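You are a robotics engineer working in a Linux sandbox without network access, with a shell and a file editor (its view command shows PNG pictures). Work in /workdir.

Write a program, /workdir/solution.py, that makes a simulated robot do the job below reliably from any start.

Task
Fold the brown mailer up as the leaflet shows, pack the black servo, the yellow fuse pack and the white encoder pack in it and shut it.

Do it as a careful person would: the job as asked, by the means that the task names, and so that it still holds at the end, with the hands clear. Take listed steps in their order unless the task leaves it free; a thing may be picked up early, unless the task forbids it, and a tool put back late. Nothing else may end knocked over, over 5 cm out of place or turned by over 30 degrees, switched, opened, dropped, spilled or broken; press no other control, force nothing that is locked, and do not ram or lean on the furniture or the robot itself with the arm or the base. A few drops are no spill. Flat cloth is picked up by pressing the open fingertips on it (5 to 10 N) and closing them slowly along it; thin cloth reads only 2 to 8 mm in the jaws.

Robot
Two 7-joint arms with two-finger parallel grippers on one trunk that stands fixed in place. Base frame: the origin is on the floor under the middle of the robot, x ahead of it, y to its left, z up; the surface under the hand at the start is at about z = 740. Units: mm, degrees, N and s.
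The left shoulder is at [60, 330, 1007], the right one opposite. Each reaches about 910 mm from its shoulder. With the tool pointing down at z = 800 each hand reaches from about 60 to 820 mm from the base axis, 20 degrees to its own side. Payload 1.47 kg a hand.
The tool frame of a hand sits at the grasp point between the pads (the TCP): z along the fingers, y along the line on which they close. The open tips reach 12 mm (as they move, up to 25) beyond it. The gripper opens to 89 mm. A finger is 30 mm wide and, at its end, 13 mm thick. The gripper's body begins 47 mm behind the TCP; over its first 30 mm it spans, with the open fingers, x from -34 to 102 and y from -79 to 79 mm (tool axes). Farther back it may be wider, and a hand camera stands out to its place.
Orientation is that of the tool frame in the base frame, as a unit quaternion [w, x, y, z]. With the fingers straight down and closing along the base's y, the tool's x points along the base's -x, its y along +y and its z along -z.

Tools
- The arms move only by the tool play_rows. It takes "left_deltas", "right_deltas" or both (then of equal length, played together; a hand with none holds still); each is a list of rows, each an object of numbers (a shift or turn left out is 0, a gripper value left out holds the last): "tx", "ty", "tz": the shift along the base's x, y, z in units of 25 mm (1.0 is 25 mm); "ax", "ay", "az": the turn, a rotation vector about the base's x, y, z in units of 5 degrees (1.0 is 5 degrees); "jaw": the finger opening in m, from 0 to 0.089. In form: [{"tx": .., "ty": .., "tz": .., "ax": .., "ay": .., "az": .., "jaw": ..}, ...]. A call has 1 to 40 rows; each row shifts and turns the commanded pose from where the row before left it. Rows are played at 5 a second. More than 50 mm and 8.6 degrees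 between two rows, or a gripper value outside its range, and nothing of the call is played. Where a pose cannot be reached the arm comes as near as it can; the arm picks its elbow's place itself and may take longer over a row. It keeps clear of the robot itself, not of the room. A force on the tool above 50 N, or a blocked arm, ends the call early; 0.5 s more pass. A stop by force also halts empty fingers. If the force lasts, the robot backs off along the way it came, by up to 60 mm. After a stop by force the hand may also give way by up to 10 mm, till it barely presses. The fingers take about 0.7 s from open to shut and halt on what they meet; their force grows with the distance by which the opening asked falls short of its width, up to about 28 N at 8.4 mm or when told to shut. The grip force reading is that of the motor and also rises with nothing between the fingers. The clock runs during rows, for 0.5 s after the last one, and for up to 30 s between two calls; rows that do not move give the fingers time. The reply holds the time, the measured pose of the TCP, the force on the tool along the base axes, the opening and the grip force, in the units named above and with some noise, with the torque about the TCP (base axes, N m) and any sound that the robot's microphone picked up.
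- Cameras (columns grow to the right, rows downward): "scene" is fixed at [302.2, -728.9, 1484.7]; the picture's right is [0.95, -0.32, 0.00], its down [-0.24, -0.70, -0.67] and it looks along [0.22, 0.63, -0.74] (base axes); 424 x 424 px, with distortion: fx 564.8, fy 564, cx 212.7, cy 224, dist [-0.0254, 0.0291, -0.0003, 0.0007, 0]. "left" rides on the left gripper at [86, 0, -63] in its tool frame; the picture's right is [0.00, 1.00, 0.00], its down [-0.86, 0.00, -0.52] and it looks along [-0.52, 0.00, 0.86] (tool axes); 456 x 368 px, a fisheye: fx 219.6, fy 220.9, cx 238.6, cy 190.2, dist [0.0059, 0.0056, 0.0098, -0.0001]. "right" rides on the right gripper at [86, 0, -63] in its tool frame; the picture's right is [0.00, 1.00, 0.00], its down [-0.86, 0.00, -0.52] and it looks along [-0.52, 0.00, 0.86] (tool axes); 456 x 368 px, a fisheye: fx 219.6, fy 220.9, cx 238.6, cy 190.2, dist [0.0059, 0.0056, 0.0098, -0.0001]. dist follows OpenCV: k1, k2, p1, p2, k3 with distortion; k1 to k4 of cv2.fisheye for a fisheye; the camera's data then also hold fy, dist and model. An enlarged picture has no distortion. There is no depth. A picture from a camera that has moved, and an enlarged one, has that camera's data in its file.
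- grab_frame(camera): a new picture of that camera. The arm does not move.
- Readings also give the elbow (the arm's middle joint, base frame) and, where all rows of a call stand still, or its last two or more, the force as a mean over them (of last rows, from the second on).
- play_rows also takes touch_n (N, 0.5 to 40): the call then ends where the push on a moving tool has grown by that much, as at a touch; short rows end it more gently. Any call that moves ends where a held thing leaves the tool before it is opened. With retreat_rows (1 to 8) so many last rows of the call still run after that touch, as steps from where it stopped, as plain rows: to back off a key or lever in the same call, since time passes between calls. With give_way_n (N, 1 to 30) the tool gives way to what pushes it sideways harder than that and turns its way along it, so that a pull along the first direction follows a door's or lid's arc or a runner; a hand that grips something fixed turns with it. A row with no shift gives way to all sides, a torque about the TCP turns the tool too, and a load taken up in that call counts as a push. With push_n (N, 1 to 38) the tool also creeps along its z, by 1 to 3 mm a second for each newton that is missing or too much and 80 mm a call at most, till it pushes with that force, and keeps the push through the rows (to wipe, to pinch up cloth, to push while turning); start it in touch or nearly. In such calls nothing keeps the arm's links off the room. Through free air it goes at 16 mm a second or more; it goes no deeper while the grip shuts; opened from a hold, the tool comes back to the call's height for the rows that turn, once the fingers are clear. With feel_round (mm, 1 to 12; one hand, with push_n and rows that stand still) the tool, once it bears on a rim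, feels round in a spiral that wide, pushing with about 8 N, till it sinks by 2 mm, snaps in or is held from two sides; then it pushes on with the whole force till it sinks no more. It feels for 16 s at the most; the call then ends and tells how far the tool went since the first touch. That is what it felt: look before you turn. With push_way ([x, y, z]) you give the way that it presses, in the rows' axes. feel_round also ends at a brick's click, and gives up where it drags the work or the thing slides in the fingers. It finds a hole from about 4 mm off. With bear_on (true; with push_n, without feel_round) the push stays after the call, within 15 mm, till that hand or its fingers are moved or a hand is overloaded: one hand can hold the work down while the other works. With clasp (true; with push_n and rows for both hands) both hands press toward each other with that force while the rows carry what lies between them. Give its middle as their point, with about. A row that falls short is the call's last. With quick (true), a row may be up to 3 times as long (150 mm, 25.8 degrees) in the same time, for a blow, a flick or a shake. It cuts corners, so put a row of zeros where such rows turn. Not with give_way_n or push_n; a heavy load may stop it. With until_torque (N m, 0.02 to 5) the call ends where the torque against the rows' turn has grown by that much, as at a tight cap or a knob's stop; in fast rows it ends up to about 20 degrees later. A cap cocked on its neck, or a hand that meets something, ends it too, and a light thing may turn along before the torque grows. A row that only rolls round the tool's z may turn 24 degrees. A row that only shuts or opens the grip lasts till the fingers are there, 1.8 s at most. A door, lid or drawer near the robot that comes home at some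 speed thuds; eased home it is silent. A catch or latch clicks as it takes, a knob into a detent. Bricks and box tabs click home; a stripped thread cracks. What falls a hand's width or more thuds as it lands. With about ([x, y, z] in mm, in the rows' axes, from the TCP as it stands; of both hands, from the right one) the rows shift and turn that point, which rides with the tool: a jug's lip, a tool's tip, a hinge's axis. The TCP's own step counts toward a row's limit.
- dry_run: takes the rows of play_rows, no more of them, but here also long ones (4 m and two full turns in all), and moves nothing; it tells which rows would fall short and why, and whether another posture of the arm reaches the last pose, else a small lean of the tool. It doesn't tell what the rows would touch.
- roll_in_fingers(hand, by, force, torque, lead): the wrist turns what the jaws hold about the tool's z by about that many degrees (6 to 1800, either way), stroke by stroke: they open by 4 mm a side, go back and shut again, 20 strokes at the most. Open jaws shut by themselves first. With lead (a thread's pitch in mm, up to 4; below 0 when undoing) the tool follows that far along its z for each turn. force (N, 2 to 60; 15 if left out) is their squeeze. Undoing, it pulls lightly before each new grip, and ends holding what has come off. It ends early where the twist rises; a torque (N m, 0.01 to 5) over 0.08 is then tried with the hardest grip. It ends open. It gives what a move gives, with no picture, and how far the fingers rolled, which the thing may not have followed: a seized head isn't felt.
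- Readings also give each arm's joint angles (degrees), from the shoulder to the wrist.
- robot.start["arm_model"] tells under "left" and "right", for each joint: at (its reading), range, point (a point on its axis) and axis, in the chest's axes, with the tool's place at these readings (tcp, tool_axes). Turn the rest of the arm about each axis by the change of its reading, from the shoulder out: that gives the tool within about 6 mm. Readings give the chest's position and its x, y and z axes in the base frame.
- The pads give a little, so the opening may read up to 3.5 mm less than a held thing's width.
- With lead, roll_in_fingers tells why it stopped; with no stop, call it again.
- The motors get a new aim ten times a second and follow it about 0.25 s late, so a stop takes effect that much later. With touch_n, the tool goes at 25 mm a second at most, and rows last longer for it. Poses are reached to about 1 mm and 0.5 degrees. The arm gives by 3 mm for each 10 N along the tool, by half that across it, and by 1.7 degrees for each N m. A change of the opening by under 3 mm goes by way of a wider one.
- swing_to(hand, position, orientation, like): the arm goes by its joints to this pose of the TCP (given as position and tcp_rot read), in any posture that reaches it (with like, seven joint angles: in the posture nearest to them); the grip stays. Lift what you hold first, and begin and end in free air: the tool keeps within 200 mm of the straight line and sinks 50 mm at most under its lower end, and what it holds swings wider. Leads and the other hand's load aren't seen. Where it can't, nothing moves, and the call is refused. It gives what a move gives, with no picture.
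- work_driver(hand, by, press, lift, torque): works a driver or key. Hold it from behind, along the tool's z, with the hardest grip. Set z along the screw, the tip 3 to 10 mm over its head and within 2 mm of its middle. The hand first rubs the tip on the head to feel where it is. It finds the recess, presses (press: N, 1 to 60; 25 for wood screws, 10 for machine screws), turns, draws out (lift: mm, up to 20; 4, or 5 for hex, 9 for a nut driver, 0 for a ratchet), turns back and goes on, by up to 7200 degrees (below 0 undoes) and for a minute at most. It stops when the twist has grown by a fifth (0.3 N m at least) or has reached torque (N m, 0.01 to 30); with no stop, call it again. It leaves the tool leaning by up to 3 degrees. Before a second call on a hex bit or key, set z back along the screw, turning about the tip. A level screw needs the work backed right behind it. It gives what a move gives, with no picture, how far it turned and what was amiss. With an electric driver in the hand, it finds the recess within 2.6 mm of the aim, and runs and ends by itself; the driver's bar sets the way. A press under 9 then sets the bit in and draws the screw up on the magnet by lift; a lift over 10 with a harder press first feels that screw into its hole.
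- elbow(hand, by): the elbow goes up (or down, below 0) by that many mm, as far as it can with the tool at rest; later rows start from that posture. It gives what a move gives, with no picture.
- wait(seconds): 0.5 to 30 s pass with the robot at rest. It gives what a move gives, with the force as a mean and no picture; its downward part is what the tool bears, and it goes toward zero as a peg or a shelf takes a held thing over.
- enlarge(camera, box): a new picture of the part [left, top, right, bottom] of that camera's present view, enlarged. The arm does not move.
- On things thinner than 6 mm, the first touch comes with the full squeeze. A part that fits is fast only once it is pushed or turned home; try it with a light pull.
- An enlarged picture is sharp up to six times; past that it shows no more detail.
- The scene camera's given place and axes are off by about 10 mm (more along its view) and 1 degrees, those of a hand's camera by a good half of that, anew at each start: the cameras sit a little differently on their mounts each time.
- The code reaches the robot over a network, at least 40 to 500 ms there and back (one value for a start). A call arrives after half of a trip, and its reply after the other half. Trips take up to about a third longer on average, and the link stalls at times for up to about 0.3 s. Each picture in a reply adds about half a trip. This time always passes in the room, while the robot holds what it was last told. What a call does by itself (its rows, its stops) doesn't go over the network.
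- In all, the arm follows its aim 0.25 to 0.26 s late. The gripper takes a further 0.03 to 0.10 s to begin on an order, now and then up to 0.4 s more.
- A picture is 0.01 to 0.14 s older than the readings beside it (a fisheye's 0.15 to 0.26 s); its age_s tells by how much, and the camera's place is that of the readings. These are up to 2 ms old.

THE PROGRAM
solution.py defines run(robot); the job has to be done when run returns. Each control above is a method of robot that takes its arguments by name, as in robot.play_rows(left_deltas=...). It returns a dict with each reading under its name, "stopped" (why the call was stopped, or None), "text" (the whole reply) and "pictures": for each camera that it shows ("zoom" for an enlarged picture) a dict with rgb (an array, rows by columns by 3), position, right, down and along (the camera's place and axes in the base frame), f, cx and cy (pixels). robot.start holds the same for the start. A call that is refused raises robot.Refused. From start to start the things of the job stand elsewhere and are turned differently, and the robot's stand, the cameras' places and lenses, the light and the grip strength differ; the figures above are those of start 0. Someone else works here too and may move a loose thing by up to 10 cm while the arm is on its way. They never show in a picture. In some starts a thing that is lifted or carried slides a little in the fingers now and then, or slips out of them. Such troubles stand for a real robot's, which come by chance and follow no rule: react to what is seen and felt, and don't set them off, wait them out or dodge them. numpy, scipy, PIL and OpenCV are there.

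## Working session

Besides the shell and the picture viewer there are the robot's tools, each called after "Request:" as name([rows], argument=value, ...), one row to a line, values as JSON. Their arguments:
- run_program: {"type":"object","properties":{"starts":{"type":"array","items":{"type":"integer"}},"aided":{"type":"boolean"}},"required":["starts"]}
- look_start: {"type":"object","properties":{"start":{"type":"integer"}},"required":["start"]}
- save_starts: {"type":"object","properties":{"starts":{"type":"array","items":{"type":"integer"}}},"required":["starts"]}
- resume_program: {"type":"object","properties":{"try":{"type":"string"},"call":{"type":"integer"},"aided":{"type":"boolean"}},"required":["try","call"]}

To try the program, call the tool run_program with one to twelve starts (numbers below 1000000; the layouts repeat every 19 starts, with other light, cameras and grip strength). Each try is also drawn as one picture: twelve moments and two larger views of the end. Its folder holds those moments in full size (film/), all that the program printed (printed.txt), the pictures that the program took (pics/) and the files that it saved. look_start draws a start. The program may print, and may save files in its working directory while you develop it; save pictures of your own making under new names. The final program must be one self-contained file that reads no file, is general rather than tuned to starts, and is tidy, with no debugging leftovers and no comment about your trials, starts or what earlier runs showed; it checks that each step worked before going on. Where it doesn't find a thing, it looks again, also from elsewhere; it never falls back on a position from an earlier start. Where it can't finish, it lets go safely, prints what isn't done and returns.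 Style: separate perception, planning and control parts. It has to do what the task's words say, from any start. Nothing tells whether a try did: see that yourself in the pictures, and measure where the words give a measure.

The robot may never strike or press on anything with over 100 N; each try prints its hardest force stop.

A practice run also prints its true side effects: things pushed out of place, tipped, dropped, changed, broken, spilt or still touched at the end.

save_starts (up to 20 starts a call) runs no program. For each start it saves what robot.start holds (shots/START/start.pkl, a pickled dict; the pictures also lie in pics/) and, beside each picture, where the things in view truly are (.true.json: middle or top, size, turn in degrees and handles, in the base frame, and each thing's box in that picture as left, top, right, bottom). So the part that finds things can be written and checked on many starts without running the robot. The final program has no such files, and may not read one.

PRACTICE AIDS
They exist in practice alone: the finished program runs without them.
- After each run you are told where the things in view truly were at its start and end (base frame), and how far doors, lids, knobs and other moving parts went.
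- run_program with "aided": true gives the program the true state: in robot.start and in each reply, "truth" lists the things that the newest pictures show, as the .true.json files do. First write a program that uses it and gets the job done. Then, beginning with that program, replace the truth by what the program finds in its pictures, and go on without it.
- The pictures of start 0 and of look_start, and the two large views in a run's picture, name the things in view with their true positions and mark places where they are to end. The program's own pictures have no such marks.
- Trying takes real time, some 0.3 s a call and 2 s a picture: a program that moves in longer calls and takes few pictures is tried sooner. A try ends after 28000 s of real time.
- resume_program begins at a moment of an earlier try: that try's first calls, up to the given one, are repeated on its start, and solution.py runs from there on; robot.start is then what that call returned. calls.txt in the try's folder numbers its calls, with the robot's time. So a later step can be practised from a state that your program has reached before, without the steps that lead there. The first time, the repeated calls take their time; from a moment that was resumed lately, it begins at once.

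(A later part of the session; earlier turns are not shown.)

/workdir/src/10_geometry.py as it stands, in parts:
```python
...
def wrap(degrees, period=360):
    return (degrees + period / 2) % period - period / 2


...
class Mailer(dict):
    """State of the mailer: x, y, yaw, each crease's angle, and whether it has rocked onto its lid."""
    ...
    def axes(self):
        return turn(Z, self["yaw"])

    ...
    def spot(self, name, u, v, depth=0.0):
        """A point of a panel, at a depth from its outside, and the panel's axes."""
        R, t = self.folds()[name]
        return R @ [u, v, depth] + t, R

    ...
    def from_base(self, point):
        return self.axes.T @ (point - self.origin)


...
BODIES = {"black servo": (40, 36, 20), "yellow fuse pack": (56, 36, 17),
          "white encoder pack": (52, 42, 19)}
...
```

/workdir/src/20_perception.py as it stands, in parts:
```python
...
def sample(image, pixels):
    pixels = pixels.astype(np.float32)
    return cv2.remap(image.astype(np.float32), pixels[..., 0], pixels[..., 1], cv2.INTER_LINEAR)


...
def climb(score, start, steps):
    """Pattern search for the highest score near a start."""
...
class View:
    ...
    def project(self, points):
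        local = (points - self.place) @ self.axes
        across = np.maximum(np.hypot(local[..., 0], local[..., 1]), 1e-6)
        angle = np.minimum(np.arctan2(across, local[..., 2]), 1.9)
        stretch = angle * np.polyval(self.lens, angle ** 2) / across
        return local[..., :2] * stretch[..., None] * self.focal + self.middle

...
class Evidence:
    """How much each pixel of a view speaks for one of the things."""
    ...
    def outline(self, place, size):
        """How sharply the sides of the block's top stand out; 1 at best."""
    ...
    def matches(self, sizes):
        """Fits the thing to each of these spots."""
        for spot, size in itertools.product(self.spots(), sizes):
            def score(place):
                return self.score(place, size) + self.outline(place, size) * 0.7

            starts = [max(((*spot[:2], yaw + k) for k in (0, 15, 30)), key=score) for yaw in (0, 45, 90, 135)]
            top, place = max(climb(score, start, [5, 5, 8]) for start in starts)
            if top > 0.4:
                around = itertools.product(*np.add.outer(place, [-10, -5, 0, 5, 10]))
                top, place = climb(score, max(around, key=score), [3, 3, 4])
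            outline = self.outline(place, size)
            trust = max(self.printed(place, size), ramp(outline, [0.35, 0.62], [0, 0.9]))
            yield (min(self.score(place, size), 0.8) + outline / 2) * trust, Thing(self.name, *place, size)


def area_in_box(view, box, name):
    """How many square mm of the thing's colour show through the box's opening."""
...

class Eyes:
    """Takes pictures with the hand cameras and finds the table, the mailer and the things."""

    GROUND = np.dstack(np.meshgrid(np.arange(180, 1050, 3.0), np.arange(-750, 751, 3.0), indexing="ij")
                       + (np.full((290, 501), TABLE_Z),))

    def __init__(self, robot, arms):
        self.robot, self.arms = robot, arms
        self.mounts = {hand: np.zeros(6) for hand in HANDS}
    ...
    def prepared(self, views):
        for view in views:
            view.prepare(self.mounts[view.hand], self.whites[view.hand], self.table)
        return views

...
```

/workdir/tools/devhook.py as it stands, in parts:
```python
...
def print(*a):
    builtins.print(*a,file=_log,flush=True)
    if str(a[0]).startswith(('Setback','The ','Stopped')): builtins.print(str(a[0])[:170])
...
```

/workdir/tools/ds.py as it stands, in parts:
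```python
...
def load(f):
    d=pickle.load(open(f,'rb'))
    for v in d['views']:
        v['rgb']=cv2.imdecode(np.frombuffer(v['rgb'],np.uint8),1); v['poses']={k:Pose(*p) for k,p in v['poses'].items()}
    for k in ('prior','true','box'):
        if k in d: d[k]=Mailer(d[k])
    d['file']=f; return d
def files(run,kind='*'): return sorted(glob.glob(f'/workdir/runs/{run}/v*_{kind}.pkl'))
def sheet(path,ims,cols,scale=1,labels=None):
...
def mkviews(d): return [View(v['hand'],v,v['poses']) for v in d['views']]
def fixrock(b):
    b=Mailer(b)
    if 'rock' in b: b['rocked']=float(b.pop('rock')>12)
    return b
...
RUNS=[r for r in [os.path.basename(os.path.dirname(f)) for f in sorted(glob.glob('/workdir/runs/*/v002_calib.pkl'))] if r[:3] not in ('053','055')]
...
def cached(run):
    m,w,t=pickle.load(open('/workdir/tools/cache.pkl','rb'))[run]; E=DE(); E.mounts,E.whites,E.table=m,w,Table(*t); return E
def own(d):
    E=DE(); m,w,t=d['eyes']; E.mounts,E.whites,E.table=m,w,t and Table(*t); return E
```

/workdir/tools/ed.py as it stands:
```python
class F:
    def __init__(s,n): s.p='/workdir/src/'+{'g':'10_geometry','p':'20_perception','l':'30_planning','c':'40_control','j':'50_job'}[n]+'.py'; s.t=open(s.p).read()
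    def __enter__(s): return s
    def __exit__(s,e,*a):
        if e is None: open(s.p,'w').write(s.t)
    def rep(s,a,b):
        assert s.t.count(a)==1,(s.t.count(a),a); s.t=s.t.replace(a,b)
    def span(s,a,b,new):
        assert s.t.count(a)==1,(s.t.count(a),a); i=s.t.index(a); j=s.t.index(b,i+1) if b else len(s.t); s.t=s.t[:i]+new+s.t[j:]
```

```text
truly, at the end (base frame, mm): brown mailer middle [492.0, -20.0, 741.0], turned -93.0 degrees; black servo middle [710.0, 186.0, 750.0], turned -64.0 degrees; brown mailer right wall top middle [488.0, -105.0, 805.0], turned to 85.2 degrees (shut 90.0, open 0.0); brown mailer left wall top middle [496.0, 66.0, 805.0], turned to 83.9 degrees (shut 90.0, open 0.0); brown mailer right front ear middle [454.0, -103.0, 774.0], turned to 89.5 degrees (shut 90.0, open 0.0); brown mailer left front ear middle [462.0, 67.0, 774.0], turned to 89.5 degrees (shut 90.0, open 0.0); brown mailer right lid wing middle [492.0, -95.0, 784.0], turned to 94.2 degrees (shut 90.0, open 0.0); brown mailer left lid wing middle [500.0, 56.0, 784.0], turned to 92.0 degrees (shut 90.0, open 0.0); brown mailer right outer wall middle [488.0, -108.0, 773.0], turned to 89.5 degrees (shut 90.0, open 0.0); brown mailer right inner wall middle [488.0, -101.0, 774.0], turned to 94.1 degrees (shut 90.0, open 0.0); brown mailer left outer wall middle [497.0, 69.0, 773.0], turned to 89.5 degrees (shut 90.0, open 0.0); brown mailer left inner wall middle [496.0, 62.0, 774.0], turned to 95.4 degrees (shut 90.0, open 0.0); brown mailer lid middle [497.0, -20.0, 807.0], turned to 90.3 degrees (shut 90.0, open 0.0); brown mailer tuck flap middle [440.0, -17.0, 782.0], turned to 87.6 degrees (shut 90.0, open 0.0); brown mailer front wall middle [433.0, -17.0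, 773.0], turned to 84.2 degrees (shut 90.0, open 0.0); brown mailer back wall middle [551.0, -22.0, 773.0], turned to 86.7 degrees (shut 90.0, open 0.0)
truly, parts that move: brown mailer left front ear turns from 90 (shut) to 0 (open) degrees: -0 at the start, -24.4 to 163.5 on the way, 89.5 at the end; brown mailer right inner wall turns from 90 (shut) to 0 (open) degrees: 0 at the start, -0.1 to 108.7 on the way, 94.1 at the end; brown mailer right wall top turns from 90 (shut) to 0 (open) degrees: 0 at the start, 0 to 98.2 on the way, 85.2 at the end; brown mailer left wall top turns from 90 (shut) to 0 (open) degrees: 0 at the start, -0.3 to 97.9 on the way, 83.9 at the end; brown mailer left inner wall turns from 90 (shut) to 0 (open) degrees: 0 at the start, -0.3 to 109.1 on the way, 95.4 at the end; brown mailer left outer wall turns from 90 (shut) to 0 (open) degrees: -0 at the start, -0 to 90.6 on the way, 89.5 at the end; brown mailer right front ear turns from 90 (shut) to 0 (open) degrees: -0 at the start, -24.4 to 163.3 on the way, 89.5 at the end; brown mailer right outer wall turns from 90 (shut) to 0 (open) degrees: -0 at the start, -0.1 to 90.5 on the way, 89.5 at the end
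Setback while trying to pack the black servo: the black servo is no longer where it was seen
The left hand isn't clear: the left hand fell short
The mailer is folded, packed and shut.

start 10: the program ran to its end; ended at 866 s after 483 calls; force stops 0; side effects: none; picture: runs/056_start10/film.png
truly, at the start (base frame, mm): brown mailer middle [439.0, -20.0, 741.0], turned -123.0 degrees; black servo middle [621.0, 246.0, 750.0], turned -92.0 degrees; brown mailer inside top [442.0, -22.0, 743.0], turned -123.0 degrees; yellow fuse pack middle [558.0, 401.0, 748.0], turned -103.0 degrees; white encoder pack middle [457.0, -241.0, 749.0], turned -17.0 degrees; brown mailer right back ear middle [451.0, -159.0, 741.0], turned to 0.0 degrees (shut 90.0, open 0.0); brown mailer right lid wing middle [531.0, -199.0, 741.0], turned to 0.0 degrees (shut 90.0, open 0.0); brown mailer back wall middle [513.0, -68.0, 741.0], turned to -0.0 degrees (shut 90.0, open 0.0); brown mailer lid middle [585.0, -115.0, 741.0], turned to -0.0 degrees (shut 90.0, open 0.0); brown mailer right outer wall middle [373.0, -120.0, 741.0], turned to -0.0 degrees (shut 90.0, open 0.0); brown mailer right wall top middle [354.0, -150.0, 741.0], turned to 0.0 degrees (shut 90.0, open 0.0); brown mailer right inner wall middle [336.0, -178.0, 741.0], turned to 0.0 degrees (shut 90.0, open 0.0); brown mailer tuck flap middle [654.0, -160.0, 741.0], turned to -0.0 degrees (shut 90.0, open 0.0); brown mailer right front ear middle [306.0, -65.0, 741.0], turned to -0.0 degrees (shut 90.0, open 0.0); brown mailer left lid wing middle [640.0, -31.0, 741.0], turned to 0.0 degrees (shut 90.0, open 0.0); brown mailer left back ear middle [571.0, 25.0, 741.0], turned to 0.0 degrees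 (shut 90.0, open 0.0)
truly, at the end (base frame, mm): brown mailer middle [486.0, -21.0, 741.0], turned -90.0 degrees; black servo middle [487.0, -66.0, 753.0], turned -180.0 degrees; brown mailer right wall top middle [486.0, -106.0, 805.0], turned to 83.2 degrees (shut 90.0, open 0.0); brown mailer left wall top middle [486.0, 65.0, 805.0], turned to 82.6 degrees (shut 90.0, open 0.0); brown mailer right front ear middle [452.0, -106.0, 773.0], turned to 89.5 degrees (shut 90.0, open 0.0); brown mailer left front ear middle [452.0, 65.0, 773.0], turned to 89.5 degrees (shut 90.0, open 0.0); brown mailer right lid wing middle [490.0, -95.0, 784.0], turned to 95.3 degrees (shut 90.0, open 0.0); brown mailer left lid wing middle [490.0, 55.0, 785.0], turned to 94.2 degrees (shut 90.0, open 0.0); brown mailer right outer wall middle [486.0, -109.0, 773.0], turned to 89.6 degrees (shut 90.0, open 0.0); brown mailer right inner wall middle [486.0, -102.0, 774.0], turned to 96.1 degrees (shut 90.0, open 0.0); brown mailer left outer wall middle [486.0, 68.0, 773.0], turned to 89.6 degrees (shut 90.0, open 0.0); brown mailer left inner wall middle [486.0, 61.0, 774.0], turned to 96.7 degrees (shut 90.0, open 0.0); brown mailer lid middle [492.0, -21.0, 808.0], turned to 90.5 degrees (shut 90.0, open 0.0); brown mailer tuck flap middle [434.0, -21.0, 783.0], turned to 87.4 degrees (shut 90.0, open 0.0); brown mailer front wall middle [427.0, -21.0, 773.0], turned to 85.6 degrees (shut 90.0, open 0.0); brown mailer back wall middle [545.0, -21.0, 773.0], turned to 86.1 degrees (shut 90.0, open 0.0)
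truly, parts that move: brown mailer right back ear turns from 90 (shut) to 0 (open) degrees: 0 at the start, 0 to 160.1 on the way, 89.5 at the end; brown mailer right lid wing turns from 90 (shut) to 0 (open) degrees: 0 at the start, 0 to 168.2 on the way, 95.3 at the end; brown mailer back wall turns from 90 (shut) to 0 (open) degrees: -0 at the start, -0.1 to 86.7 on the way, 86.1 at the end; brown mailer lid turns from 90 (shut) to 0 (open) degrees: -0 at the start, -1.1 to 90.5 on the way, 90.5 at the end; brown mailer right outer wall turns from 90 (shut) to 0 (open) degrees: -0 at the start, -0.1 to 90.4 on the way, 89.6 at the end; brown mailer right wall top turns from 90 (shut) to 0 (open) degrees: 0 at the start, 0 to 98.2 on the way, 83.2 at the end; brown mailer right inner wall turns from 90 (shut) to 0 (open) degrees: 0 at the start, -0.4 to 109.2 on the way, 96.1 at the end; brown mailer tuck flap turns from 90 (shut) to 0 (open) degrees: -0 at the start, -0.2 to 114 on the way, 87.4 at the end
The mailer is folded, packed and shut.
```

```bash
cd /workdir; python3 tools/scan.py 056 | cut -c1-190 | grep -v "fw[+-][6-8]$" | grep -v "shut lid:.*out of reach" | head -90
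```

```text
== 056_start2 {'crease back wall': 5, 'shut lid': 5}
==
  056_start3
  {'crease back wall': 10, 'shut lid': 5}
  Setback while trying to make room for the blank: stopped in row 7 (left hand): the held thing left the tool; the commanded pose is now the measured on
  Setback while trying to crease the back wall: the blank doesn't follow the hands
  shut lid: v68 ag0.95 [-1.7  0.8  0.1] tuck-6
==
  056_start4
  {'crease back wall': 9, 'shut lid': 5}
  bend tuck flap: v51 ag0.86 [-3.2  3.3  0.2] 
  shut lid: v55 ag0.92 [-2.2  2.3  0.1] tuck-90
  shut lid: v58 ag0.95 [-2.   0.5 -0. ] tuck-8
==
  056_start5
  {'crease back wall': 5, 'shut lid': 5}
  shut lid: v59 ag0.97 [-1.3  0.4  0. ] tuck-6
==
  056_start6
  {'crease back wall': 7, 'shut lid': 5}
  roll left side in: v26 ag0.74 [-0.1  0.8 -0.1] 
  pack black servo:  v33 black servo None [710.0, 186.0, 750.0]
  Setback while trying to pack the black servo: the black servo is no longer where it was seen
  pack black servo:! t551 ['left hand out of reach, approached as far as the arm can: row 1 (row 1: the arm is stretched; short by 21 mm and 0 degrees)']
  fold right lid wing in: v49 ag0.67 [ 3.7 -0.7  1. ] 
  shut lid: v58 ag0.98 [-0.  -0.2  0.3] tuck-7
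==
  056_start7
  {'crease back wall': 5, 'shut lid': 10}
  fold right ears in: v20 ag0.74 [ 0.3 -0.6 -0.3] 
  roll left side in:! t446 ['right hand out of reach, approached as far as the arm can: row 8 (row 8: the arm is stretched; short by 15 mm and 3 degrees)']
  fold left lid wing in: v45 ag0.70 [ 2.9 -0.2 -1.5] 
  shut lid: v54 ag0.94 [-1.8  1.   0.1] tuck-72
  Setback while trying to shut the lid: the left hand fell short
  Setback while trying to shut the lid: the left hand fell short
  Setback while trying to shut the lid: the left hand fell short
  Setback while trying to shut the lid: the left hand fell short
  Stopped: couldn't shut the lid. Not done: shut the lid
==
  056_start8
  {'crease back wall': 5, 'shut lid': 5}
  roll right side in: v29 ag0.88 [4.1 2.  0.2] 
  pack yellow fuse pack:! t556 ['left hand out of reach, approached as far as the arm can: row 1 (row 1: the arm is stretched; short by 31 mm and 1 degrees)']
  Setback while trying to pack the yellow fuse pack: the left hand fell short
  pack yellow fuse pack:! t557 ['left hand out of reach, approached as far as the arm can: row 1 (row 1: the arm is stretched; short by 9 mm and 0 degrees)']
     packed yellow fuse pack False [[2748, 1704], [0, 0], [0, 0]] (array([258., 207.,   8.]), 179.0, 0)
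  bend tuck flap: v55 ag0.95 [-3.   0.7 -0.4] tuck+6
  shut lid: v60 ag0.97 [-1.1  1.4 -0.1] tuck-7
==
  056_start10
  {'crease back wall': 8, 'shut lid': 5}
  find mailer and things:  v4 yellow fuse pack ([552.0, 402.0, 72.0], (56, 36, 17)) err [-6.  1. -5.] tilt 0
  fold left lid wing in: v51 ag0.85 [ 6.  -0.6 -0.4] 
  fold right lid wing in: v53 ag0.88 [ 4.1 -1.   0.5] 
  fold right lid wing in: v54 ag0.84 [ 5.5 -0.   1. ] 
==
  056_start11
  {'crease back wall': 5, 'raise front wall': 5, 'shut lid': 5}
  roll right side in: v34 ag0.70 [ 0.7  0.9 -0.5] 
  fold left lid wing in: v49 ag0.73 [ 0.   1.  -0.7] 
  fold left lid wing in: v50 ag0.74 [ 0.4  1.  -0.7] 
  shut lid: v62 ag0.96 [-1.8  0.7 -0.3] tuck-8
==
  056_start15
  {'shut lid': 5}
  roll right side in: v28 ag0.86 [6.7 0.6 0.7] 
  shut lid: v56 ag0.97 [ 0.2  1.6 -0.1] tuck-11
==
  056_start16
  {'crease back wall': 6, 'shut lid': 5}
  roll right side in: v34 ag0.84 [6.8 2.  0.4] 
  bend tuck flap: v54 ag0.71 [ 0.9  0.7 -0.6] 
==
  056_start18
  {'crease back wall': 8, 'shut lid': 5}
  find mailer and things:  v4 yellow fuse pack ([654.0, 87.0, 99.0], (56, 36, 17)) err [ -5.  -5. -21.] tilt 0
  bend tuck flap: v56 ag0.75 [ 0.8  0.2 -0.3] 
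  shut lid: v62 ag0.97 [-0.7  0.3 -0. ] tuck-6
```

```bash
cd /workdir; for s in 4 3; do sed -n '/## shut/,$p' runs/056_start$s/log.txt | grep -e "   S" -e "  v" | sed 's/ Lfe.*Rlidg=[0-9]*//' | cut -c1-130; done; for s in 2 5 7 8 11 15 16 18 6 10; do echo $s $(grep -m1 "S r4" runs/056_start$s/log.txt | cut -c12-100) '||' $(grep -m1 "S r7" runs/056_start$s/log.txt | cut -c12-120); done
```

```text
  v54 t713 ag0.98 (470.5,-15.2,-0.8) bw=85 fw=86 Low=92 Lwt=86 Liw=94 Row=89 Rwt=86 Riw=94 tuck=46 | err [-1.1  1.2 -0.2] Llidg+4
   S r1      d(1.1 -1.3 0.3) r-0.00 bw84 lid1 tuck47 wg 93 92 tip-fw(92,153) [[0, 0, 0], [0, 0, 1]]
   S r10     d(1.2 -1.3 0.3) r0.00 bw85 lid14 tuck82 wg 93 92 tip-fw(47,109) [[0, 0, 0], [0, 0, 3]]
   S r5      d(1.5 -0.4 0.2) r0.00 bw86 lid37 tuck104 wg 93 92 tip-fw(18,51) [[0, 0, -1], [-1, 0, 3]]
   S r1      d(5.4 -0.7 0.0) r0.00 bw86 lid38 tuck98 wg 93 92 tip-fw(14,54) [[0, 0, 0], [-2, 0, 3]]
   S r4      d(9.8 -1.8 0.1) r-0.00 bw87 lid59 tuck93 wg 93 92 tip-fw(-3,14) [[1, 0, 0], [-2, -1, 2]]
  v55 t725 ag0.92 (478.1,-14.6,-0.6) bw=85 fw=87 Low=92 Lwt=86 Liw=94 Row=89 Rwt=86 Riw=94 tuck=3 lid=61 | err [-2.2  2.3  0.1] Ll
   S r4      d(17.5 -1.7 0.0) r0.00 bw87 lid43 tuck81 wg 93 93 tip-fw(-1,57) [[0, 0, 0], [-1, -1, 2]]
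   S free    d(20.2 -1.1 -0.1) r-0.00 bw87 lid31 tuck57 wg 93 93 tip-fw(11,104) [[-1, 1, 1], [0, 0, 0]]
  v56 t734 ag0.95 (489.2,-15.3,-0.9) bw=86 fw=86 Low=92 Lwt=86 Liw=94 Row=89 Rwt=86 Riw=94 tuck=52 lid=32 | err [-1.5  1.  -0.1] L
  v57 t743 ag0.94 (491.7,-15.5,-1.1) bw=88 fw=86 Low=92 Lwt=86 Liw=94 Row=89 Rwt=86 Riw=94 tuck=56 lid=29 | err [ 0.9  0.8 -0.1] L
   S l2      d(-0.8 -0.8 0.1) r-0.00 bw87 lid31 tuck57 wg 93 93 tip-fw(11,104) [[-1, 0, 0], [0, 0, 1]]
   S l1      d(-0.8 -0.8 0.1) r-0.00 bw87 lid31 tuck57 wg 93 93 tip-fw(11,104) [[0, 0, 0], [0, -1, 1]]
   S r1      d(-0.8 -0.8 0.1) r-0.00 bw87 lid31 tuck57 wg 93 93 tip-fw(11,104) [[0, 0, -1], [0, 0, 0]]
   S r15     d(0.9 -1.0 0.2) r0.00 bw87 lid40 tuck100 wg 93 93 tip-fw(13,47) [[2, 0, 1], [-2, 0, 3]]
   S r1      d(1.2 -1.1 0.2) r-0.00 bw87 lid40 tuck101 wg 93 93 tip-fw(13,48) [[2, 0, 0], [-2, 0, 2]]
   S r7      d(1.4 -1.1 0.5) r-0.00 bw87 lid73 tuck102 wg 93 93 tip-fw(6,-17) [[2, 1, -1], [-1, 1, 2]]
   S l2      d(1.1 -1.1 0.6) r-0.00 bw87 lid73 tuck102 wg 93 93 tip-fw(6,-17) [[0, 1, 0], [0, -2, 3]]
   S r4      d(-1.1 -1.3 0.8) r-0.00 bw87 lid69 tuck94 wg 93 93 tip-fw(-0,-7) [[0, 0, 0], [1, -1, 4]]
   S r3      d(-4.1 -0.9 0.6) r-0.00 bw87 lid90 tuck88 wg 93 93 tip-fw(4,-49) [[0, 0, 0], [0, 1, 2]]
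  v58 t782 ag0.95 (485.5,-16.1,-0.4) bw=86 fw=84 Low=92 Lwt=86 Liw=94 Row=89 Rwt=86 Riw=94 tuck=80 lid=87 | err [-2.   0.5 -0. ] L
  v64 t904 ag0.91 (454.1,-20.4,-0.4) bw=84 fw=89 Low=91 Lwt=86 Liw=94 Row=90 Rwt=86 Riw=94 tuck=45 | err [-2.4  2.1 -0.1] 
   S r1      d(2.7 -2.2 0.1) r-0.00 bw84 lid1 tuck46 wg 91 92 tip-fw(91,153) [[-1, 0, -1], [0, 0, 1]]
   S r10     d(2.7 -2.2 0.1) r-0.00 bw85 lid13 tuck84 wg 91 92 tip-fw(46,108) [[0, -1, 1], [1, -1, 1]]
   S r5      d(2.6 -2.1 0.1) r-0.00 bw86 lid36 tuck106 wg 91 92 tip-fw(22,52) [[-1, -1, 0], [-1, -1, 3]]
   S r1      d(4.3 -1.7 -0.3) r-0.00 bw86 lid34 tuck106 wg 91 92 tip-fw(23,55) [[0, 0, 0], [0, 0, 3]]
   S r4      d(5.1 -3.5 -0.3) r-0.00 bw87 lid56 tuck106 wg 91 92 tip-fw(8,14) [[0, 0, 0], [-1, 1, 3]]
  v65 t918 ag0.94 (456.7,-21.4,-0.8) bw=85 fw=88 Low=91 Lwt=86 Liw=94 Row=90 Rwt=86 Riw=94 tuck=106 lid=58 | err [-2.4  2.5 -0. ] 
   S r4      d(11.9 -2.5 -0.1) r-0.00 bw87 lid39 tuck96 wg 91 92 tip-fw(10,52) [[0, 0, 0], [-1, 0, 2]]
   S free    d(20.4 -2.7 -0.5) r-0.00 bw87 lid29 tuck62 wg 91 92 tip-fw(13,102) [[0, 0, 0], [0, 0, 1]]
  v66 t929 ag0.96 (472.9,-21.6,-1.5) bw=86 fw=88 Low=91 Lwt=86 Liw=94 Row=90 Rwt=86 Riw=94 tuck=63 lid=30 | err [-1.6  1.4 -0.6] 
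  v67 t940 ag0.97 (475.6,-21.4,-1.0) bw=88 fw=87 Low=91 Lwt=86 Liw=94 Row=90 Rwt=86 Riw=94 tuck=63 lid=28 | err [ 0.9  1.6 -0. ] 
   S l2      d(-0.9 -1.7 0.0) r-0.00 bw87 lid29 tuck62 wg 91 92 tip-fw(13,102) [[1, -1, -1], [0, 0, 0]]
   S l1      d(-3.0 -2.0 0.3) r-0.00 bw87 lid29 tuck62 wg 91 92 tip-fw(13,103) [[0, 0, 0], [0, -1, -1]]
   S r1      d(-3.1 -2.0 0.3) r-0.00 bw87 lid29 tuck62 wg 91 92 tip-fw(13,103) [[0, 0, 0], [0, 0, -1]]
   S r15     d(-2.4 -1.8 0.3) r-0.00 bw87 lid40 tuck107 wg 91 92 tip-fw(17,44) [[1, 0, 0], [-2, -1, 2]]
   S r1      d(-2.7 -1.7 0.4) r0.00 bw87 lid40 tuck107 wg 91 92 tip-fw(18,43) [[1, 0, 0], [-3, -1, 2]]
   S r7      d(-2.5 -1.7 0.3) r0.00 bw87 lid71 tuck108 wg 91 92 tip-fw(11,-15) [[0, 1, 1], [-2, 0, 1]]
   S l2      d(-0.6 -2.1 0.1) r-0.00 bw87 lid71 tuck107 wg 91 92 tip-fw(9,-15) [[0, 0, 1], [0, 0, 4]]
   S r4      d(-2.0 -2.1 -0.3) r-0.00 bw87 lid70 tuck94 wg 91 92 tip-fw(-0,-10) [[0, 0, 0], [1, 0, 3]]
   S r3      d(-4.9 -2.1 -0.5) r-0.00 bw87 lid91 tuck87 wg 91 92 tip-fw(4,-52) [[0, 0, 0], [0, 0, 2]]
  v68 t985 ag0.95 (468.9,-22.8,-1.3) bw=86 fw=85 Low=91 Lwt=86 Liw=94 Row=90 Rwt=86 Riw=94 tuck=81 lid=88 | err [-1.7  0.8  0.1] t
2 d(4.5 -1.7 0.1) r-0.00 bw86 lid54 tuck106 wg 94 93 tip-fw(10,18) [[0, 0, 0], [0, -1, 1] || d(-0.3 -1.4 0.5) r-0.00 bw86 lid73 tuck106 wg 94 92 tip-fw(10,-17) [[2, 0, 0], [-2, -1, 3]]
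5 d(1.8 -0.5 0.4) r-0.00 bw86 lid54 tuck107 wg 92 89 tip-fw(12,20) [[0, 1, 0], [-1, 1, 3] || d(-2.3 -2.8 0.7) r-0.00 bw86 lid72 tuck110 wg 92 93 tip-fw(15,-15) [[1, -1, 0], [-1, 2, 2]]
7 d(0.8 -1.9 0.1) r-0.00 bw85 lid55 tuck109 wg 94 89 tip-fw(14,17) [[0, 1, 0], [0, 0, 2]] ||
8 d(5.8 -0.2 -0.2) r-0.00 bw87 lid55 tuck104 wg 93 91 tip-fw(8,16) [[0, 0, -1], [0, -1, 2 || d(0.6 -1.0 0.4) r-0.00 bw87 lid71 tuck109 wg 93 91 tip-fw(12,-15) [[1, 0, 1], [0, 1, 1]]
11 d(2.9 -3.1 0.3) r-0.00 bw86 lid55 tuck108 wg 92 88 tip-fw(11,16) [[1, 1, 0], [-1, 1, 2] || d(-1.8 -1.5 0.6) r0.00 bw86 lid70 tuck109 wg 92 92 tip-fw(12,-13) [[1, 0, 1], [-2, 0, 2]]
15 d(-0.2 -1.2 0.3) r-0.00 bw89 lid49 tuck112 wg 94 93 tip-fw(14,21) [[1, 0, 0], [0, 2, 3] || d(0.1 -1.8 0.2) r-0.00 bw89 lid68 tuck108 wg 94 93 tip-fw(9,-13) [[1, 0, 1], [0, 0, 3]]
16 d(1.4 -1.7 0.1) r-0.00 bw86 lid56 tuck108 wg 94 92 tip-fw(12,16) [[0, 0, 1], [-1, 0, 2] || d(-1.2 -2.6 0.6) r-0.00 bw86 lid75 tuck108 wg 94 92 tip-fw(14,-21) [[2, -1, 0], [-2, 1, 1]]
18 d(3.3 -1.0 -0.0) r-0.00 bw87 lid52 tuck110 wg 95 94 tip-fw(13,21) [[0, 0, 0], [-1, 1, 2 || d(-3.5 -2.4 0.6) r0.00 bw87 lid70 tuck114 wg 95 95 tip-fw(16,-14) [[1, -1, -2], [-2, 0, 1]]
6 d(-4.4 -1.7 -0.1) r-0.00 bw87 lid45 tuck121 wg 92 94 tip-fw(27,28) [[0, -1, 0], [0, 0, || d(-0.5 -2.3 -0.4) r0.00 bw87 lid71 tuck104 wg 92 94 tip-fw(7,-15) [[0, 0, 0], [1, 2, 5]]
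10 d(-1.5 -1.0 0.0) r-0.00 bw86 lid52 tuck113 wg 94 95 tip-fw(18,20) [[0, 0, 0], [0, 0, 3] || d(0.9 -2.1 -0.1) r-0.00 bw86 lid71 tuck106 wg 94 97 tip-fw(10,-14) [[1, 0, 0], [-1, 1, 3]]
```

```bash
cd /workdir; sed -n '/## pack the black/,/## pack the yel/p' runs/056_start6/log.txt | sed 's/ Lfe.*Rlidg=[0-9]*//;s/ bw=.*| / /' | cut -c1-170; sed -n '/## pack the yel/,/## pack the wh/p' runs/056_start8/log.txt | sed 's/ bw=.*| / /' | cut -c1-170;  sed -n '/## make room/,/## raise the front/p' runs/056_start3/log.txt | cut -c1-130; grep -h "packed" runs/05[46]*/log.txt | grep -e "servo" | cut -c23-90 | head -30
cat > /tmp/a.py <<'E'
exec(open('/workdir/tools/ds.py').read())
ims=[]
d=load('/workdir/runs/056_start6/v033_thing.pkl'); E=own(d); v=E.prepared(mkviews(d))[0]; ev=Evidence(v,d['name'],d['box'])
ims+=[np.uint8(255*(d['views'][0]['rgb']/255)**0.7),np.uint8(127+127*ev.body)]
t=d['all'][d['name']]; pl=(*t['centre'][:2],t['yaw']); sz=BODIES[d['name']]
print([(round(a,2),np.round(t[1:4])) for a,t in ev.matches([sz])],[round(float(g(pl,sz)),2) for g in (ev.score,ev.outline,ev.printed)])
d=load(files('056_start6','packed')[0]); ims+=[np.uint8(255*(v['rgb']/255)**0.7) for v in d['views']]
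sheet('/tmp/a.png',ims,4)
E
python3 /tmp/a.py
```

```text
## pack the black servo t526
  v32 black servo ([707.0, 185.0, 119.0], (40, 36, 20)) err [-3. -1.  3.] tilt 0
  v33 black servo None [710.0, 186.0, 750.0]
Setback while trying to pack the black servo: the black servo is no longer where it was seen
   ! t551 ['left hand out of reach, approached as far as the arm can: row 1 (row 1: the arm is stretched; short by 21.0 mm and 0.0 degrees)'] 
The left hand isn't clear: the left hand fell short
   swing left [37, -20, -30, 133, -11, 66, -49] [5, -18, -2, 133, -1, 65, -147] 2.7s
  v34 t561 ag0.98 (475.0,-15.6,-3.6) Lfe=90 Lbe=90 Rfe=90 Rbe=90 err [ 0.   0.4 -0. ] 
  v35 t564 ag0.98 (474.6,-16.0,-3.5) Lfe=90 Lbe=90 Rfe=90 Rbe=90 err [-0.2 -0.2  0.1] 
   packed black servo True [[656, 0], [0, 0], [0, 0]] (array([222., 216.,  10.]), -64.0, 0)
   Q l -2:36 -26:64 -30:12 24:140 -11:51 44:98 -165:-48 r -4:10 -27:-17 5:14 118:135 2:6 64:81 -159:-148
## pack the yellow fuse pack t564
## pack the yellow fuse pack t538
  v34 yellow fuse pack ([745.0, 185.0, 180.0], (56, 36, 17)) err [0. 1. 1.] tilt 0
  v35 yellow fuse pack ([746.0, 183.0, 178.0], (56, 36, 17)) err [ 1. -1. -2.] tilt 0
   ! t556 ['left hand out of reach, approached as far as the arm can: row 1 (row 1: the arm is stretched; short by 31.0 mm and 1.0 degrees)'] 
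Setback while trying to pack the yellow fuse pack: the left hand fell short
   ! t557 ['left hand out of reach, approached as far as the arm can: row 1 (row 1: the arm is stretched; short by 9.0 mm and 0.0 degrees)'] 
The left hand isn't clear: the left hand fell short
   swing left [27, -19, -21, 132, -7, 65, -80] [5, -18, -2, 133, -1, 65, -147] 2.2s
  v36 t567 ag0.97 (481.7,-15.4,-1.7) Lfe=90 Lbe=90 Rfe=90 Rbe=90 err [-0.7  1.1 -0.2] 
  v37 t570 ag0.98 (481.1,-15.3,-1.8) Lfe=90 Lbe=90 Rfe=90 Rbe=90 err [-1.1  1.  -0.3] 
   packed yellow fuse pack False [[2748, 1704], [0, 0], [0, 0]] (array([258., 207.,   8.]), 179.0, 0)
  v39 yellow fuse pack ([745.0, 185.0, 179.0], (56, 36, 17)) err [0. 1. 0.] tilt 0
  v40 yellow fuse pack ([745.0, 183.0, 180.0], (56, 36, 17)) err [ 0. -1.  0.] tilt 0
    held yellow fuse pack 55.8 lean 15 head 89
    held yellow fuse pack 55.8 lean 15 head -3
  v41 t612 ag0.96 (481.6,-16.0,-1.7) Lfe=90 Lbe=90 Rfe=90 Rbe=90 err [-1.1  0.5 -0.2] 
   packed yellow fuse pack True [[2476, 772], [2096, 1704], [0, 0]] (array([28., 28., 11.]), 89.0, 0)
   Q l 4:49 -25:76 -24:13 16:153 -26:8 34:91 -166:-73 r -3:9 -26:-17 4:14 117:134 1:6 64:81 -159:-148
## pack the white encoder pack t612
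## make room for the blank t16
  v6 black servo ([432.0, 192.0, 76.0], (40, 36, 20)) err [ 1.  0. -2.] tilt 0
  v7 black servo ([432.0, 192.0, 78.0], (40, 36, 20)) err [ 1. -0. -1.] tilt 0
    held black servo 40.3 lean 0 head 76
   ! t68 ['stopped in row 7 (left hand): the held thing left the tool; the commanded pose is now the measured one'] 
Setback while trying to make room for the blank: stopped in row 7 (left hand): the held thing left the tool; the commanded pose is
  v8 t75 ag0.98 (462.6,-22.9,-30.7)  | err [-1.2  0.  -0.1] 
  v9 yellow fuse pack ([555.0, 246.0, 90.0], (56, 36, 17)) err [-1.  2.  2.] tilt 0
  v10 yellow fuse pack ([554.0, 244.0, 88.0], (56, 36, 17)) err [-2.  0. -1.] tilt 0
    held yellow fuse pack 35.9 lean 0 head 90
    held yellow fuse pack 35.9 lean 0 head 120
  v11 yellow fuse pack ([560.0, 280.0, 122.0], (56, 36, 17)) err [-0. -1.  2.] tilt 0
  v12 black servo ([488.0, 317.0, 152.0], (40, 36, 20)) err [-1.  4. -2.] tilt 180
  v13 black servo ([489.0, 316.0, 155.0], (40, 36, 20)) err [0. 3. 0.] tilt 180
  v14 black servo ([492.0, 314.0, 156.0], (40, 36, 20)) err [3. 1. 1.] tilt 180
    held black servo 40.3 lean 0 head 155
    held black servo 40.3 lean 0 head 30
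  v15 black servo ([462.0, 319.0, 30.0], (40, 36, 20)) err [-1. -1. -0.] tilt 180
   Q l -18:15 -30:24 6:26 107:144 -9:13 26:73 -166:-20 r 5:20 -27:-17 -4:6 117:135 -1:3 64:81 -155:-145
## crease the back wall t159
  v16 t163 ag0.98 (462.4,-22.5,-30.7)  | err [-1.4  0.5 -0.1] 
  v17 t179 ag0.98 (405.5,-36.9,-11.4)  | err [-1.7  0.2 -0. ] 
  v18 t193 ag0.97 (398.5,-37.5,-8.2)  | err [-1.7  0.2 -0.1] 
  v19 t206 ag0.96 (389.4,-39.0,-4.8) fw=1 | err [-1.6  0.5  0. ] 
  v20 t220 ag0.97 (386.6,-38.9,-3.5) fw=1 | err [-1.5  0.2 -0.1] 
  v21 t233 ag0.97 (384.1,-38.8,-2.3) fw=2 | err [-1.6  0.2 -0.1] 
  v22 t246 ag0.97 (382.3,-39.6,-1.7) fw=2 | err [-1.4  0.3 -0.1] 
Setback while trying to crease the back wall: the blank doesn't follow the hands
  v23 t264 ag0.98 (381.7,-39.5,-1.0) fw=-1 | err [-1.6  0.6 -0.1] 
   swing right [13, -18, -9, 132, -3, 65, -160] [1, -18, 2, 133, 0, 65, 3] 4.2s
  v24 t276 ag0.96 (381.9,-40.1,-1.1) fw=-1 | err [-1.7  0.2 -0.2] 
  v25 t305 ag0.93 (383.0,-40.4,-0.8) bw=33 fw=-2 r=1 | err [-0.7 -0.2 -0.1] fw-4
   Q l -55:33 -35:30 10:126 109:159 -19:10 8:71 -156:-89 r 1:23 -27:23 -9:15 124:152 -3:20 22:71 -160:15
## raise the front wall t305
True [[3316, 1512], [0, 0], [0, 0]] (array([  5., -39.,  13.]), -179
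True [[2120, 384], [0, 0], [0, 0]] (array([  8., -39.,  13.]), -179.
True [[1984, 1808], [0, 0], [0, 0]] (array([  5., -35.,  13.]), 179.
True [[1944, 764], [0, 0], [0, 0]] (array([  3., -38.,  13.]), 0.0, 
True [[2184, 992], [0, 0], [0, 0]] (array([  3., -35.,  13.]), 176.0
True [[3312, 2232], [0, 0], [0, 0]] (array([  9., -40.,  13.]), 2.0,
True [[2020, 1252], [0, 0], [0, 0]] (array([  7., -35.,  13.]), -178
True [[2328, 864], [0, 0], [0, 0]] (array([  8., -37.,  13.]), -1.0,
True [[2452, 892], [0, 0], [0, 0]] (array([  4., -37.,  13.]), 177.0
True [[2208, 1140], [0, 0], [0, 0]] (array([  6., -38.,  13.]), 0.0,
True [[2112, 1588], [0, 0], [0, 0]] (array([  2., -38.,  13.]), 178.
True [[2356, 1036], [0, 0], [0, 0]] (array([  9., -37.,  13.]), -3.0
True [[2336, 1264], [0, 0], [0, 0]] (array([  8., -39.,  13.]), -180
True [[3556, 1592], [0, 0], [0, 0]] (array([ 12., -37.,  13.]), 177.
True [[2916, 1516], [0, 0], [0, 0]] (array([ 14., -37.,  13.]), -179
True [[2088, 728], [0, 0], [0, 0]] (array([  7., -35.,  13.]), -1.0,
True [[3040, 1776], [0, 0], [0, 0]] (array([  8., -37.,  13.]), 179.
True [[2180, 884], [0, 0], [0, 0]] (array([  7., -40.,  13.]), -2.0,
True [[2720, 1284], [0, 0], [0, 0]] (array([  5., -37.,  13.]), 179.
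True [[656, 0], [0, 0], [0, 0]] (array([222., 216.,  10.]), -64.0, 0
True [[1740, 892], [0, 0], [0, 0]] (array([  7., -37.,  13.]), 178.0
True [[2400, 672], [0, 0], [0, 0]] (array([  9., -36.,  13.]), -1.0,
[(np.float64(0.85), array([717., 186.,  74.]))] [0.72, 0.87, 1.0]
```

View /tmp/a.png

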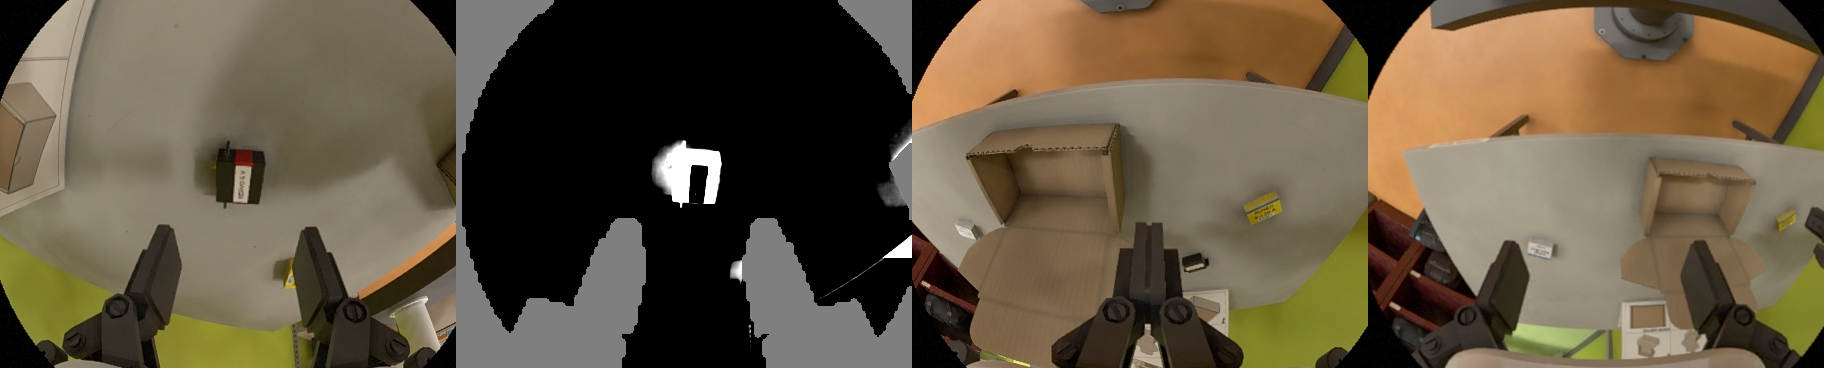

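```bash
cd /workdir; cat > /tmp/a.py <<'E'
exec(open('/workdir/tools/ds.py').read())
def feats(view,box):
    u, v = np.meshgrid(np.arange(-50, 51, 2.0), np.arange(-76, 77, 2.0))
    pixels = view.project(np.dstack([u, v, np.full_like(u, 21)]) @ box.axes.T + box.origin)
    eye = box.from_base(view.place); to_rim = 44 / (eye[2] - 21)
    shown = ((np.abs(u + (eye[0] - u) * to_rim) < 54) & (np.abs(v + (eye[1] - v) * to_rim) < 80) & (sample(view.usable, pixels) > 0.9))
    red, yellow, light = (sample(image, pixels) for image in (view.red, view.yellow, view.light))
    light /= np.percentile(view.light[view.usable], 60)
    cl=light/cv2.morphologyEx(light*shown+1e-3,cv2.MORPH_CLOSE,np.ones((25,25)))
    white = np.uint8((red < 0.13) & (yellow < 0.25) & (light > 0.4) & shown)
    white = cv2.morphologyEx(white, cv2.MORPH_CLOSE, np.ones((3, 3)))
    W = cv2.morphologyEx(white, cv2.MORPH_OPEN, np.ones((9, 9))) > 0
    return [4*(m&shown).sum() for m in (light<0.2,light<0.13,(light<0.25)&(red<0.2),(light<0.25)&(cl<0.45),(light<0.25)&(yellow<0.35),(yellow - red > 0.6) & (light > 0.35),W)]
P={};
for run in [r for r in RUNS if r>'054']:
    fs=files(run); k=min(i for i,f in enumerate(fs) if 'packed' in f); j=max(i for i,f in enumerate(fs) if 'track' in f and i<k-1)
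    for f in [fs[j]]+files(run,'packed'):
        d=load(f); box=Mailer(d.get('box') or d['found']); V=own(d).prepared(mkviews(d)); F=np.max([feats(v,box) for v in V],0)
        def inside(n):
            t=d['T'].get(n)
            if t is None: return None
            p=box.from_base(np.array(t['centre'])); return abs(p[0])<55 and abs(p[1])<80
        for n,c in (('black servo',slice(0,5)),('yellow fuse pack',slice(5,6)),('white encoder pack',slice(6,7))): P.setdefault((n,bool(inside(n))),[]).append(F[c])
for k,v in sorted(P.items()): v=np.array(v); print(k,len(v),'min',v.min(0),'p10',np.percentile(v,10,0),'max',v.max(0))
E
python3 /tmp/a.py
```

```text
('black servo', False) 25 min [0 0 0 0 0] p10 [519.2  36.8   0.   72.    0. ] max [3864 2008  176 1344  424]
('black servo', True) 65 min [1316  828    0  924  224] p10 [1586.4 1016.8   16.  1116.8  555.2] max [4468 2740  556 2948 2136]
('white encoder pack', False) 68 min [0] p10 [0.] max [856]
('white encoder pack', True) 22 min [1252] p10 [1356.4] max [2708]
('yellow fuse pack', False) 45 min [0] p10 [0.] max [0]
('yellow fuse pack', True) 45 min [1404] p10 [1605.6] max [2256]
```

```bash
cd /workdir; sed -i '/^P={};/,$d' /tmp/a.py; cat >> /tmp/a.py <<'E'
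L=[]
for run in [r for r in RUNS if r>'054']:
    fs=files(run); k=min(i for i,f in enumerate(fs) if 'packed' in f); j=max(i for i,f in enumerate(fs) if 'track' in f and i<k-1)
    for f in [fs[j]]+files(run,'packed'):
        d=load(f); box=Mailer(d.get('box') or d['found']); V=own(d).prepared(mkviews(d)); F=[feats(v,box) for v in V]
        ins=[n for n in BODIES if n in d['T'] and (abs(box.from_base(np.array(d['T'][n]['centre']))[:2])<[55,80]).all()]
        u, v = np.meshgrid(np.arange(-70, 71, 1.0), np.arange(-95, 96, 1.0))
        ims=[np.uint8(np.clip(150*(sample(r['rgb'],w.project(np.dstack([u, v, np.full_like(u, 21)]) @ box.axes.T + box.origin))/np.percentile(w.light[w.usable],60))**0.6,0,255)) for r,w in zip(d['views'],V)]
        L.append((ins,F,ims,f))
pickle.dump(L,open('/tmp/inbox.pkl','wb'))
def pick(c,k,sign,n): return [(l[2][int(np.argmax([f[k] for f in l[1]]))],'%d'%max(f[k] for f in l[1])) for l in sorted([l for l in L if c(l[0])],key=lambda l:sign*max(f[k] for f in l[1]))[:n]]
S=pick(lambda i:not i,3,-1,5)+pick(lambda i:len(i)==1,3,1,5)+pick(lambda i:len(i)<3,6,-1,3)+pick(lambda i:len(i)==3,6,1,2)+pick(lambda i:len(i)==1,4,1,3)+pick(lambda i:not i,4,-1,2)
sheet('/tmp/a.png',[s[0] for s in S],10,1.2,[s[1] for s in S])
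E
python3 /tmp/a.py
```

```text
(no output)
```

View /tmp/a.png

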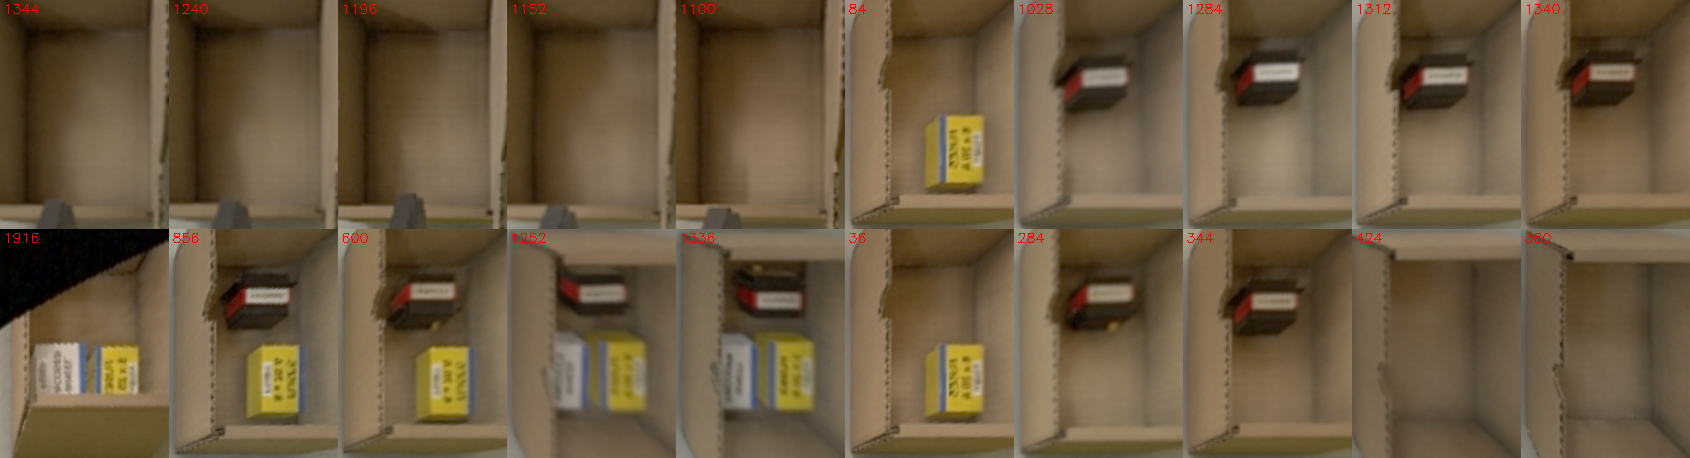

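```bash
cd /workdir; cat > /tmp/e.py <<'E'
exec(open('/workdir/tools/ed.py').read())
with F('p') as f:
    f.span('''    shown = ((np.abs(u + (eye[0]''','''class Eyes:''','''    shown = ((np.abs(u + (eye[0] - u) * to_rim) < 51) & (np.abs(v + (eye[1] - v) * to_rim) < 76)
             & (sample(view.usable, pixels) > 0.9))
    red, yellow, light = (sample(image, pixels) for image in (view.red, view.yellow, view.light))
    light /= np.percentile(view.light[view.usable], 60)

    def shaped(image, how, size):
        return cv2.morphologyEx(np.float32(image * shown), how, np.ones((size, size)))

    if name == "black servo":
        beside_sharp_edge = shaped(shaped(light, cv2.MORPH_DILATE, 3) > 1.5 * light, cv2.MORPH_DILATE, 13)
        found = beside_sharp_edge * (light < 0.25) * (shaped(light, cv2.MORPH_DILATE, 15) > 2.5 * light)
    elif name == "yellow fuse pack":
        found = (yellow - red > 0.6) & (light > 0.35)
    else:
        white = (red < 0.13) & (yellow < 0.25) & (light > 0.4)
        found = shaped(shaped(white, cv2.MORPH_CLOSE, 3), cv2.MORPH_OPEN, 11)
    return 4 * (found * shown).sum()


''')
    f.span('''            starts = [max(((*spot[:2]''','''            outline = self.outline(place, size)''','''            shifts = np.arange(-12, 13, 6)
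            starts = sorted(itertools.product(spot[0] + shifts, spot[1] + shifts, range(0, 180, 15)), key=score)
            _, place = max(climb(score, start, [3, 3, 6]) for start in starts[-3:])
''')
E
python3 /tmp/e.py; cat > tools/t_inbox.py <<'E'
exec(open('/workdir/tools/ds.py').read())
P={};
for run in [r for r in RUNS if r>'054']:
    fs=files(run); ks=[i for i,f in enumerate(fs) if 'packed' in f]
    if not ks: continue
    j=max(i for i,f in enumerate(fs) if 'track' in f and i<ks[0]-1)
    for f in [fs[j]]+files(run,'packed'):
        d=load(f); box=Mailer(d.get('box') or d['found']); V=own(d).prepared(mkviews(d))
        for n in BODIES:
            if n not in d['T']: continue
            ins=bool((abs(box.from_base(np.array(d['T'][n]['centre']))[:2])<[55,80]).all())
            P.setdefault((n,ins),[]).append((int(max(area_in_box(v,box,n) for v in V)),f[14:-11]))
for k,v in sorted(P.items()): v.sort(); print(k,len(v),v[:4] if k[1] else v[-4:])
E
python3 tools/t_inbox.py;  cat > /tmp/a.py <<'E'
exec(open('/workdir/tools/ds.py').read())
for f in '056_start6/v033_thing 048_start0/v045_thing 050_start5/v033_thing 052_start18/v040_thing 054_start17/v033_thing 054_start12/v007_thing'.split():
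    d=load(f'/workdir/runs/{f}.pkl'); E=own(d) if 'eyes' in d else cached(f.split('/')[0]); v=E.prepared(mkviews(d))[0]; t0=time.time(); ev=Evidence(v,d['name'],fixrock(d['box']))
    t=d['T'][d['name']]; a,m=max(ev.matches([BODIES[d['name']]])); print(f,d['name'],round(a,2),np.round([m.x-t['centre'][0],m.y-t['centre'][1],wrap(m.yaw-t['yaw'],180)],1),'%.1fs'%(time.time()-t0))
E
python3 /tmp/a.py
```

```text
('black servo', False) 25 [(248, '056_start10/v03'), (264, '056_start2/v02'), (396, '054_start10/v03'), (396, '054_start14/v04')]
('black servo', True) 65 [(1100, '054_start13/v039'), (1100, '054_start6/v042'), (1216, '056_start7/v043'), (1256, '054_start10/v047')]
('white encoder pack', False) 68 [(0, '056_start8/v038'), (0, '056_start8/v042'), (600, '054_start9/v033'), (832, '056_start15/v040')]
('white encoder pack', True) 22 [(0, '056_start18/v048'), (0, '056_start8/v046'), (716, '054_start10/v047'), (968, '056_start5/v045')]
('yellow fuse pack', False) 45 [(0, '056_start7/v035'), (0, '056_start8/v02'), (0, '056_start8/v033'), (0, '056_start8/v038')]
('yellow fuse pack', True) 45 [(1404, '054_start4/v042'), (1420, '054_start6/v042'), (1428, '054_start14/v057'), (1580, '056_start15/v044')]
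056_start6/v033_thing black servo 1.27 [-1.9 -1.3  1. ] 2.4s
048_start0/v045_thing black servo 1.25 [-2.   2.9 -0.8] 7.7s
050_start5/v033_thing black servo 1.24 [-2.   3.1  2.5] 3.0s
052_start18/v040_thing yellow fuse pack 0.83 [2.8 0.8 4.5] 2.9s
054_start17/v033_thing black servo 1.26 [-2.  -1.1  0. ] 4.7s
054_start12/v007_thing black servo 1.26 [ 0.3 -2.7 -1.5] 2.6s
```

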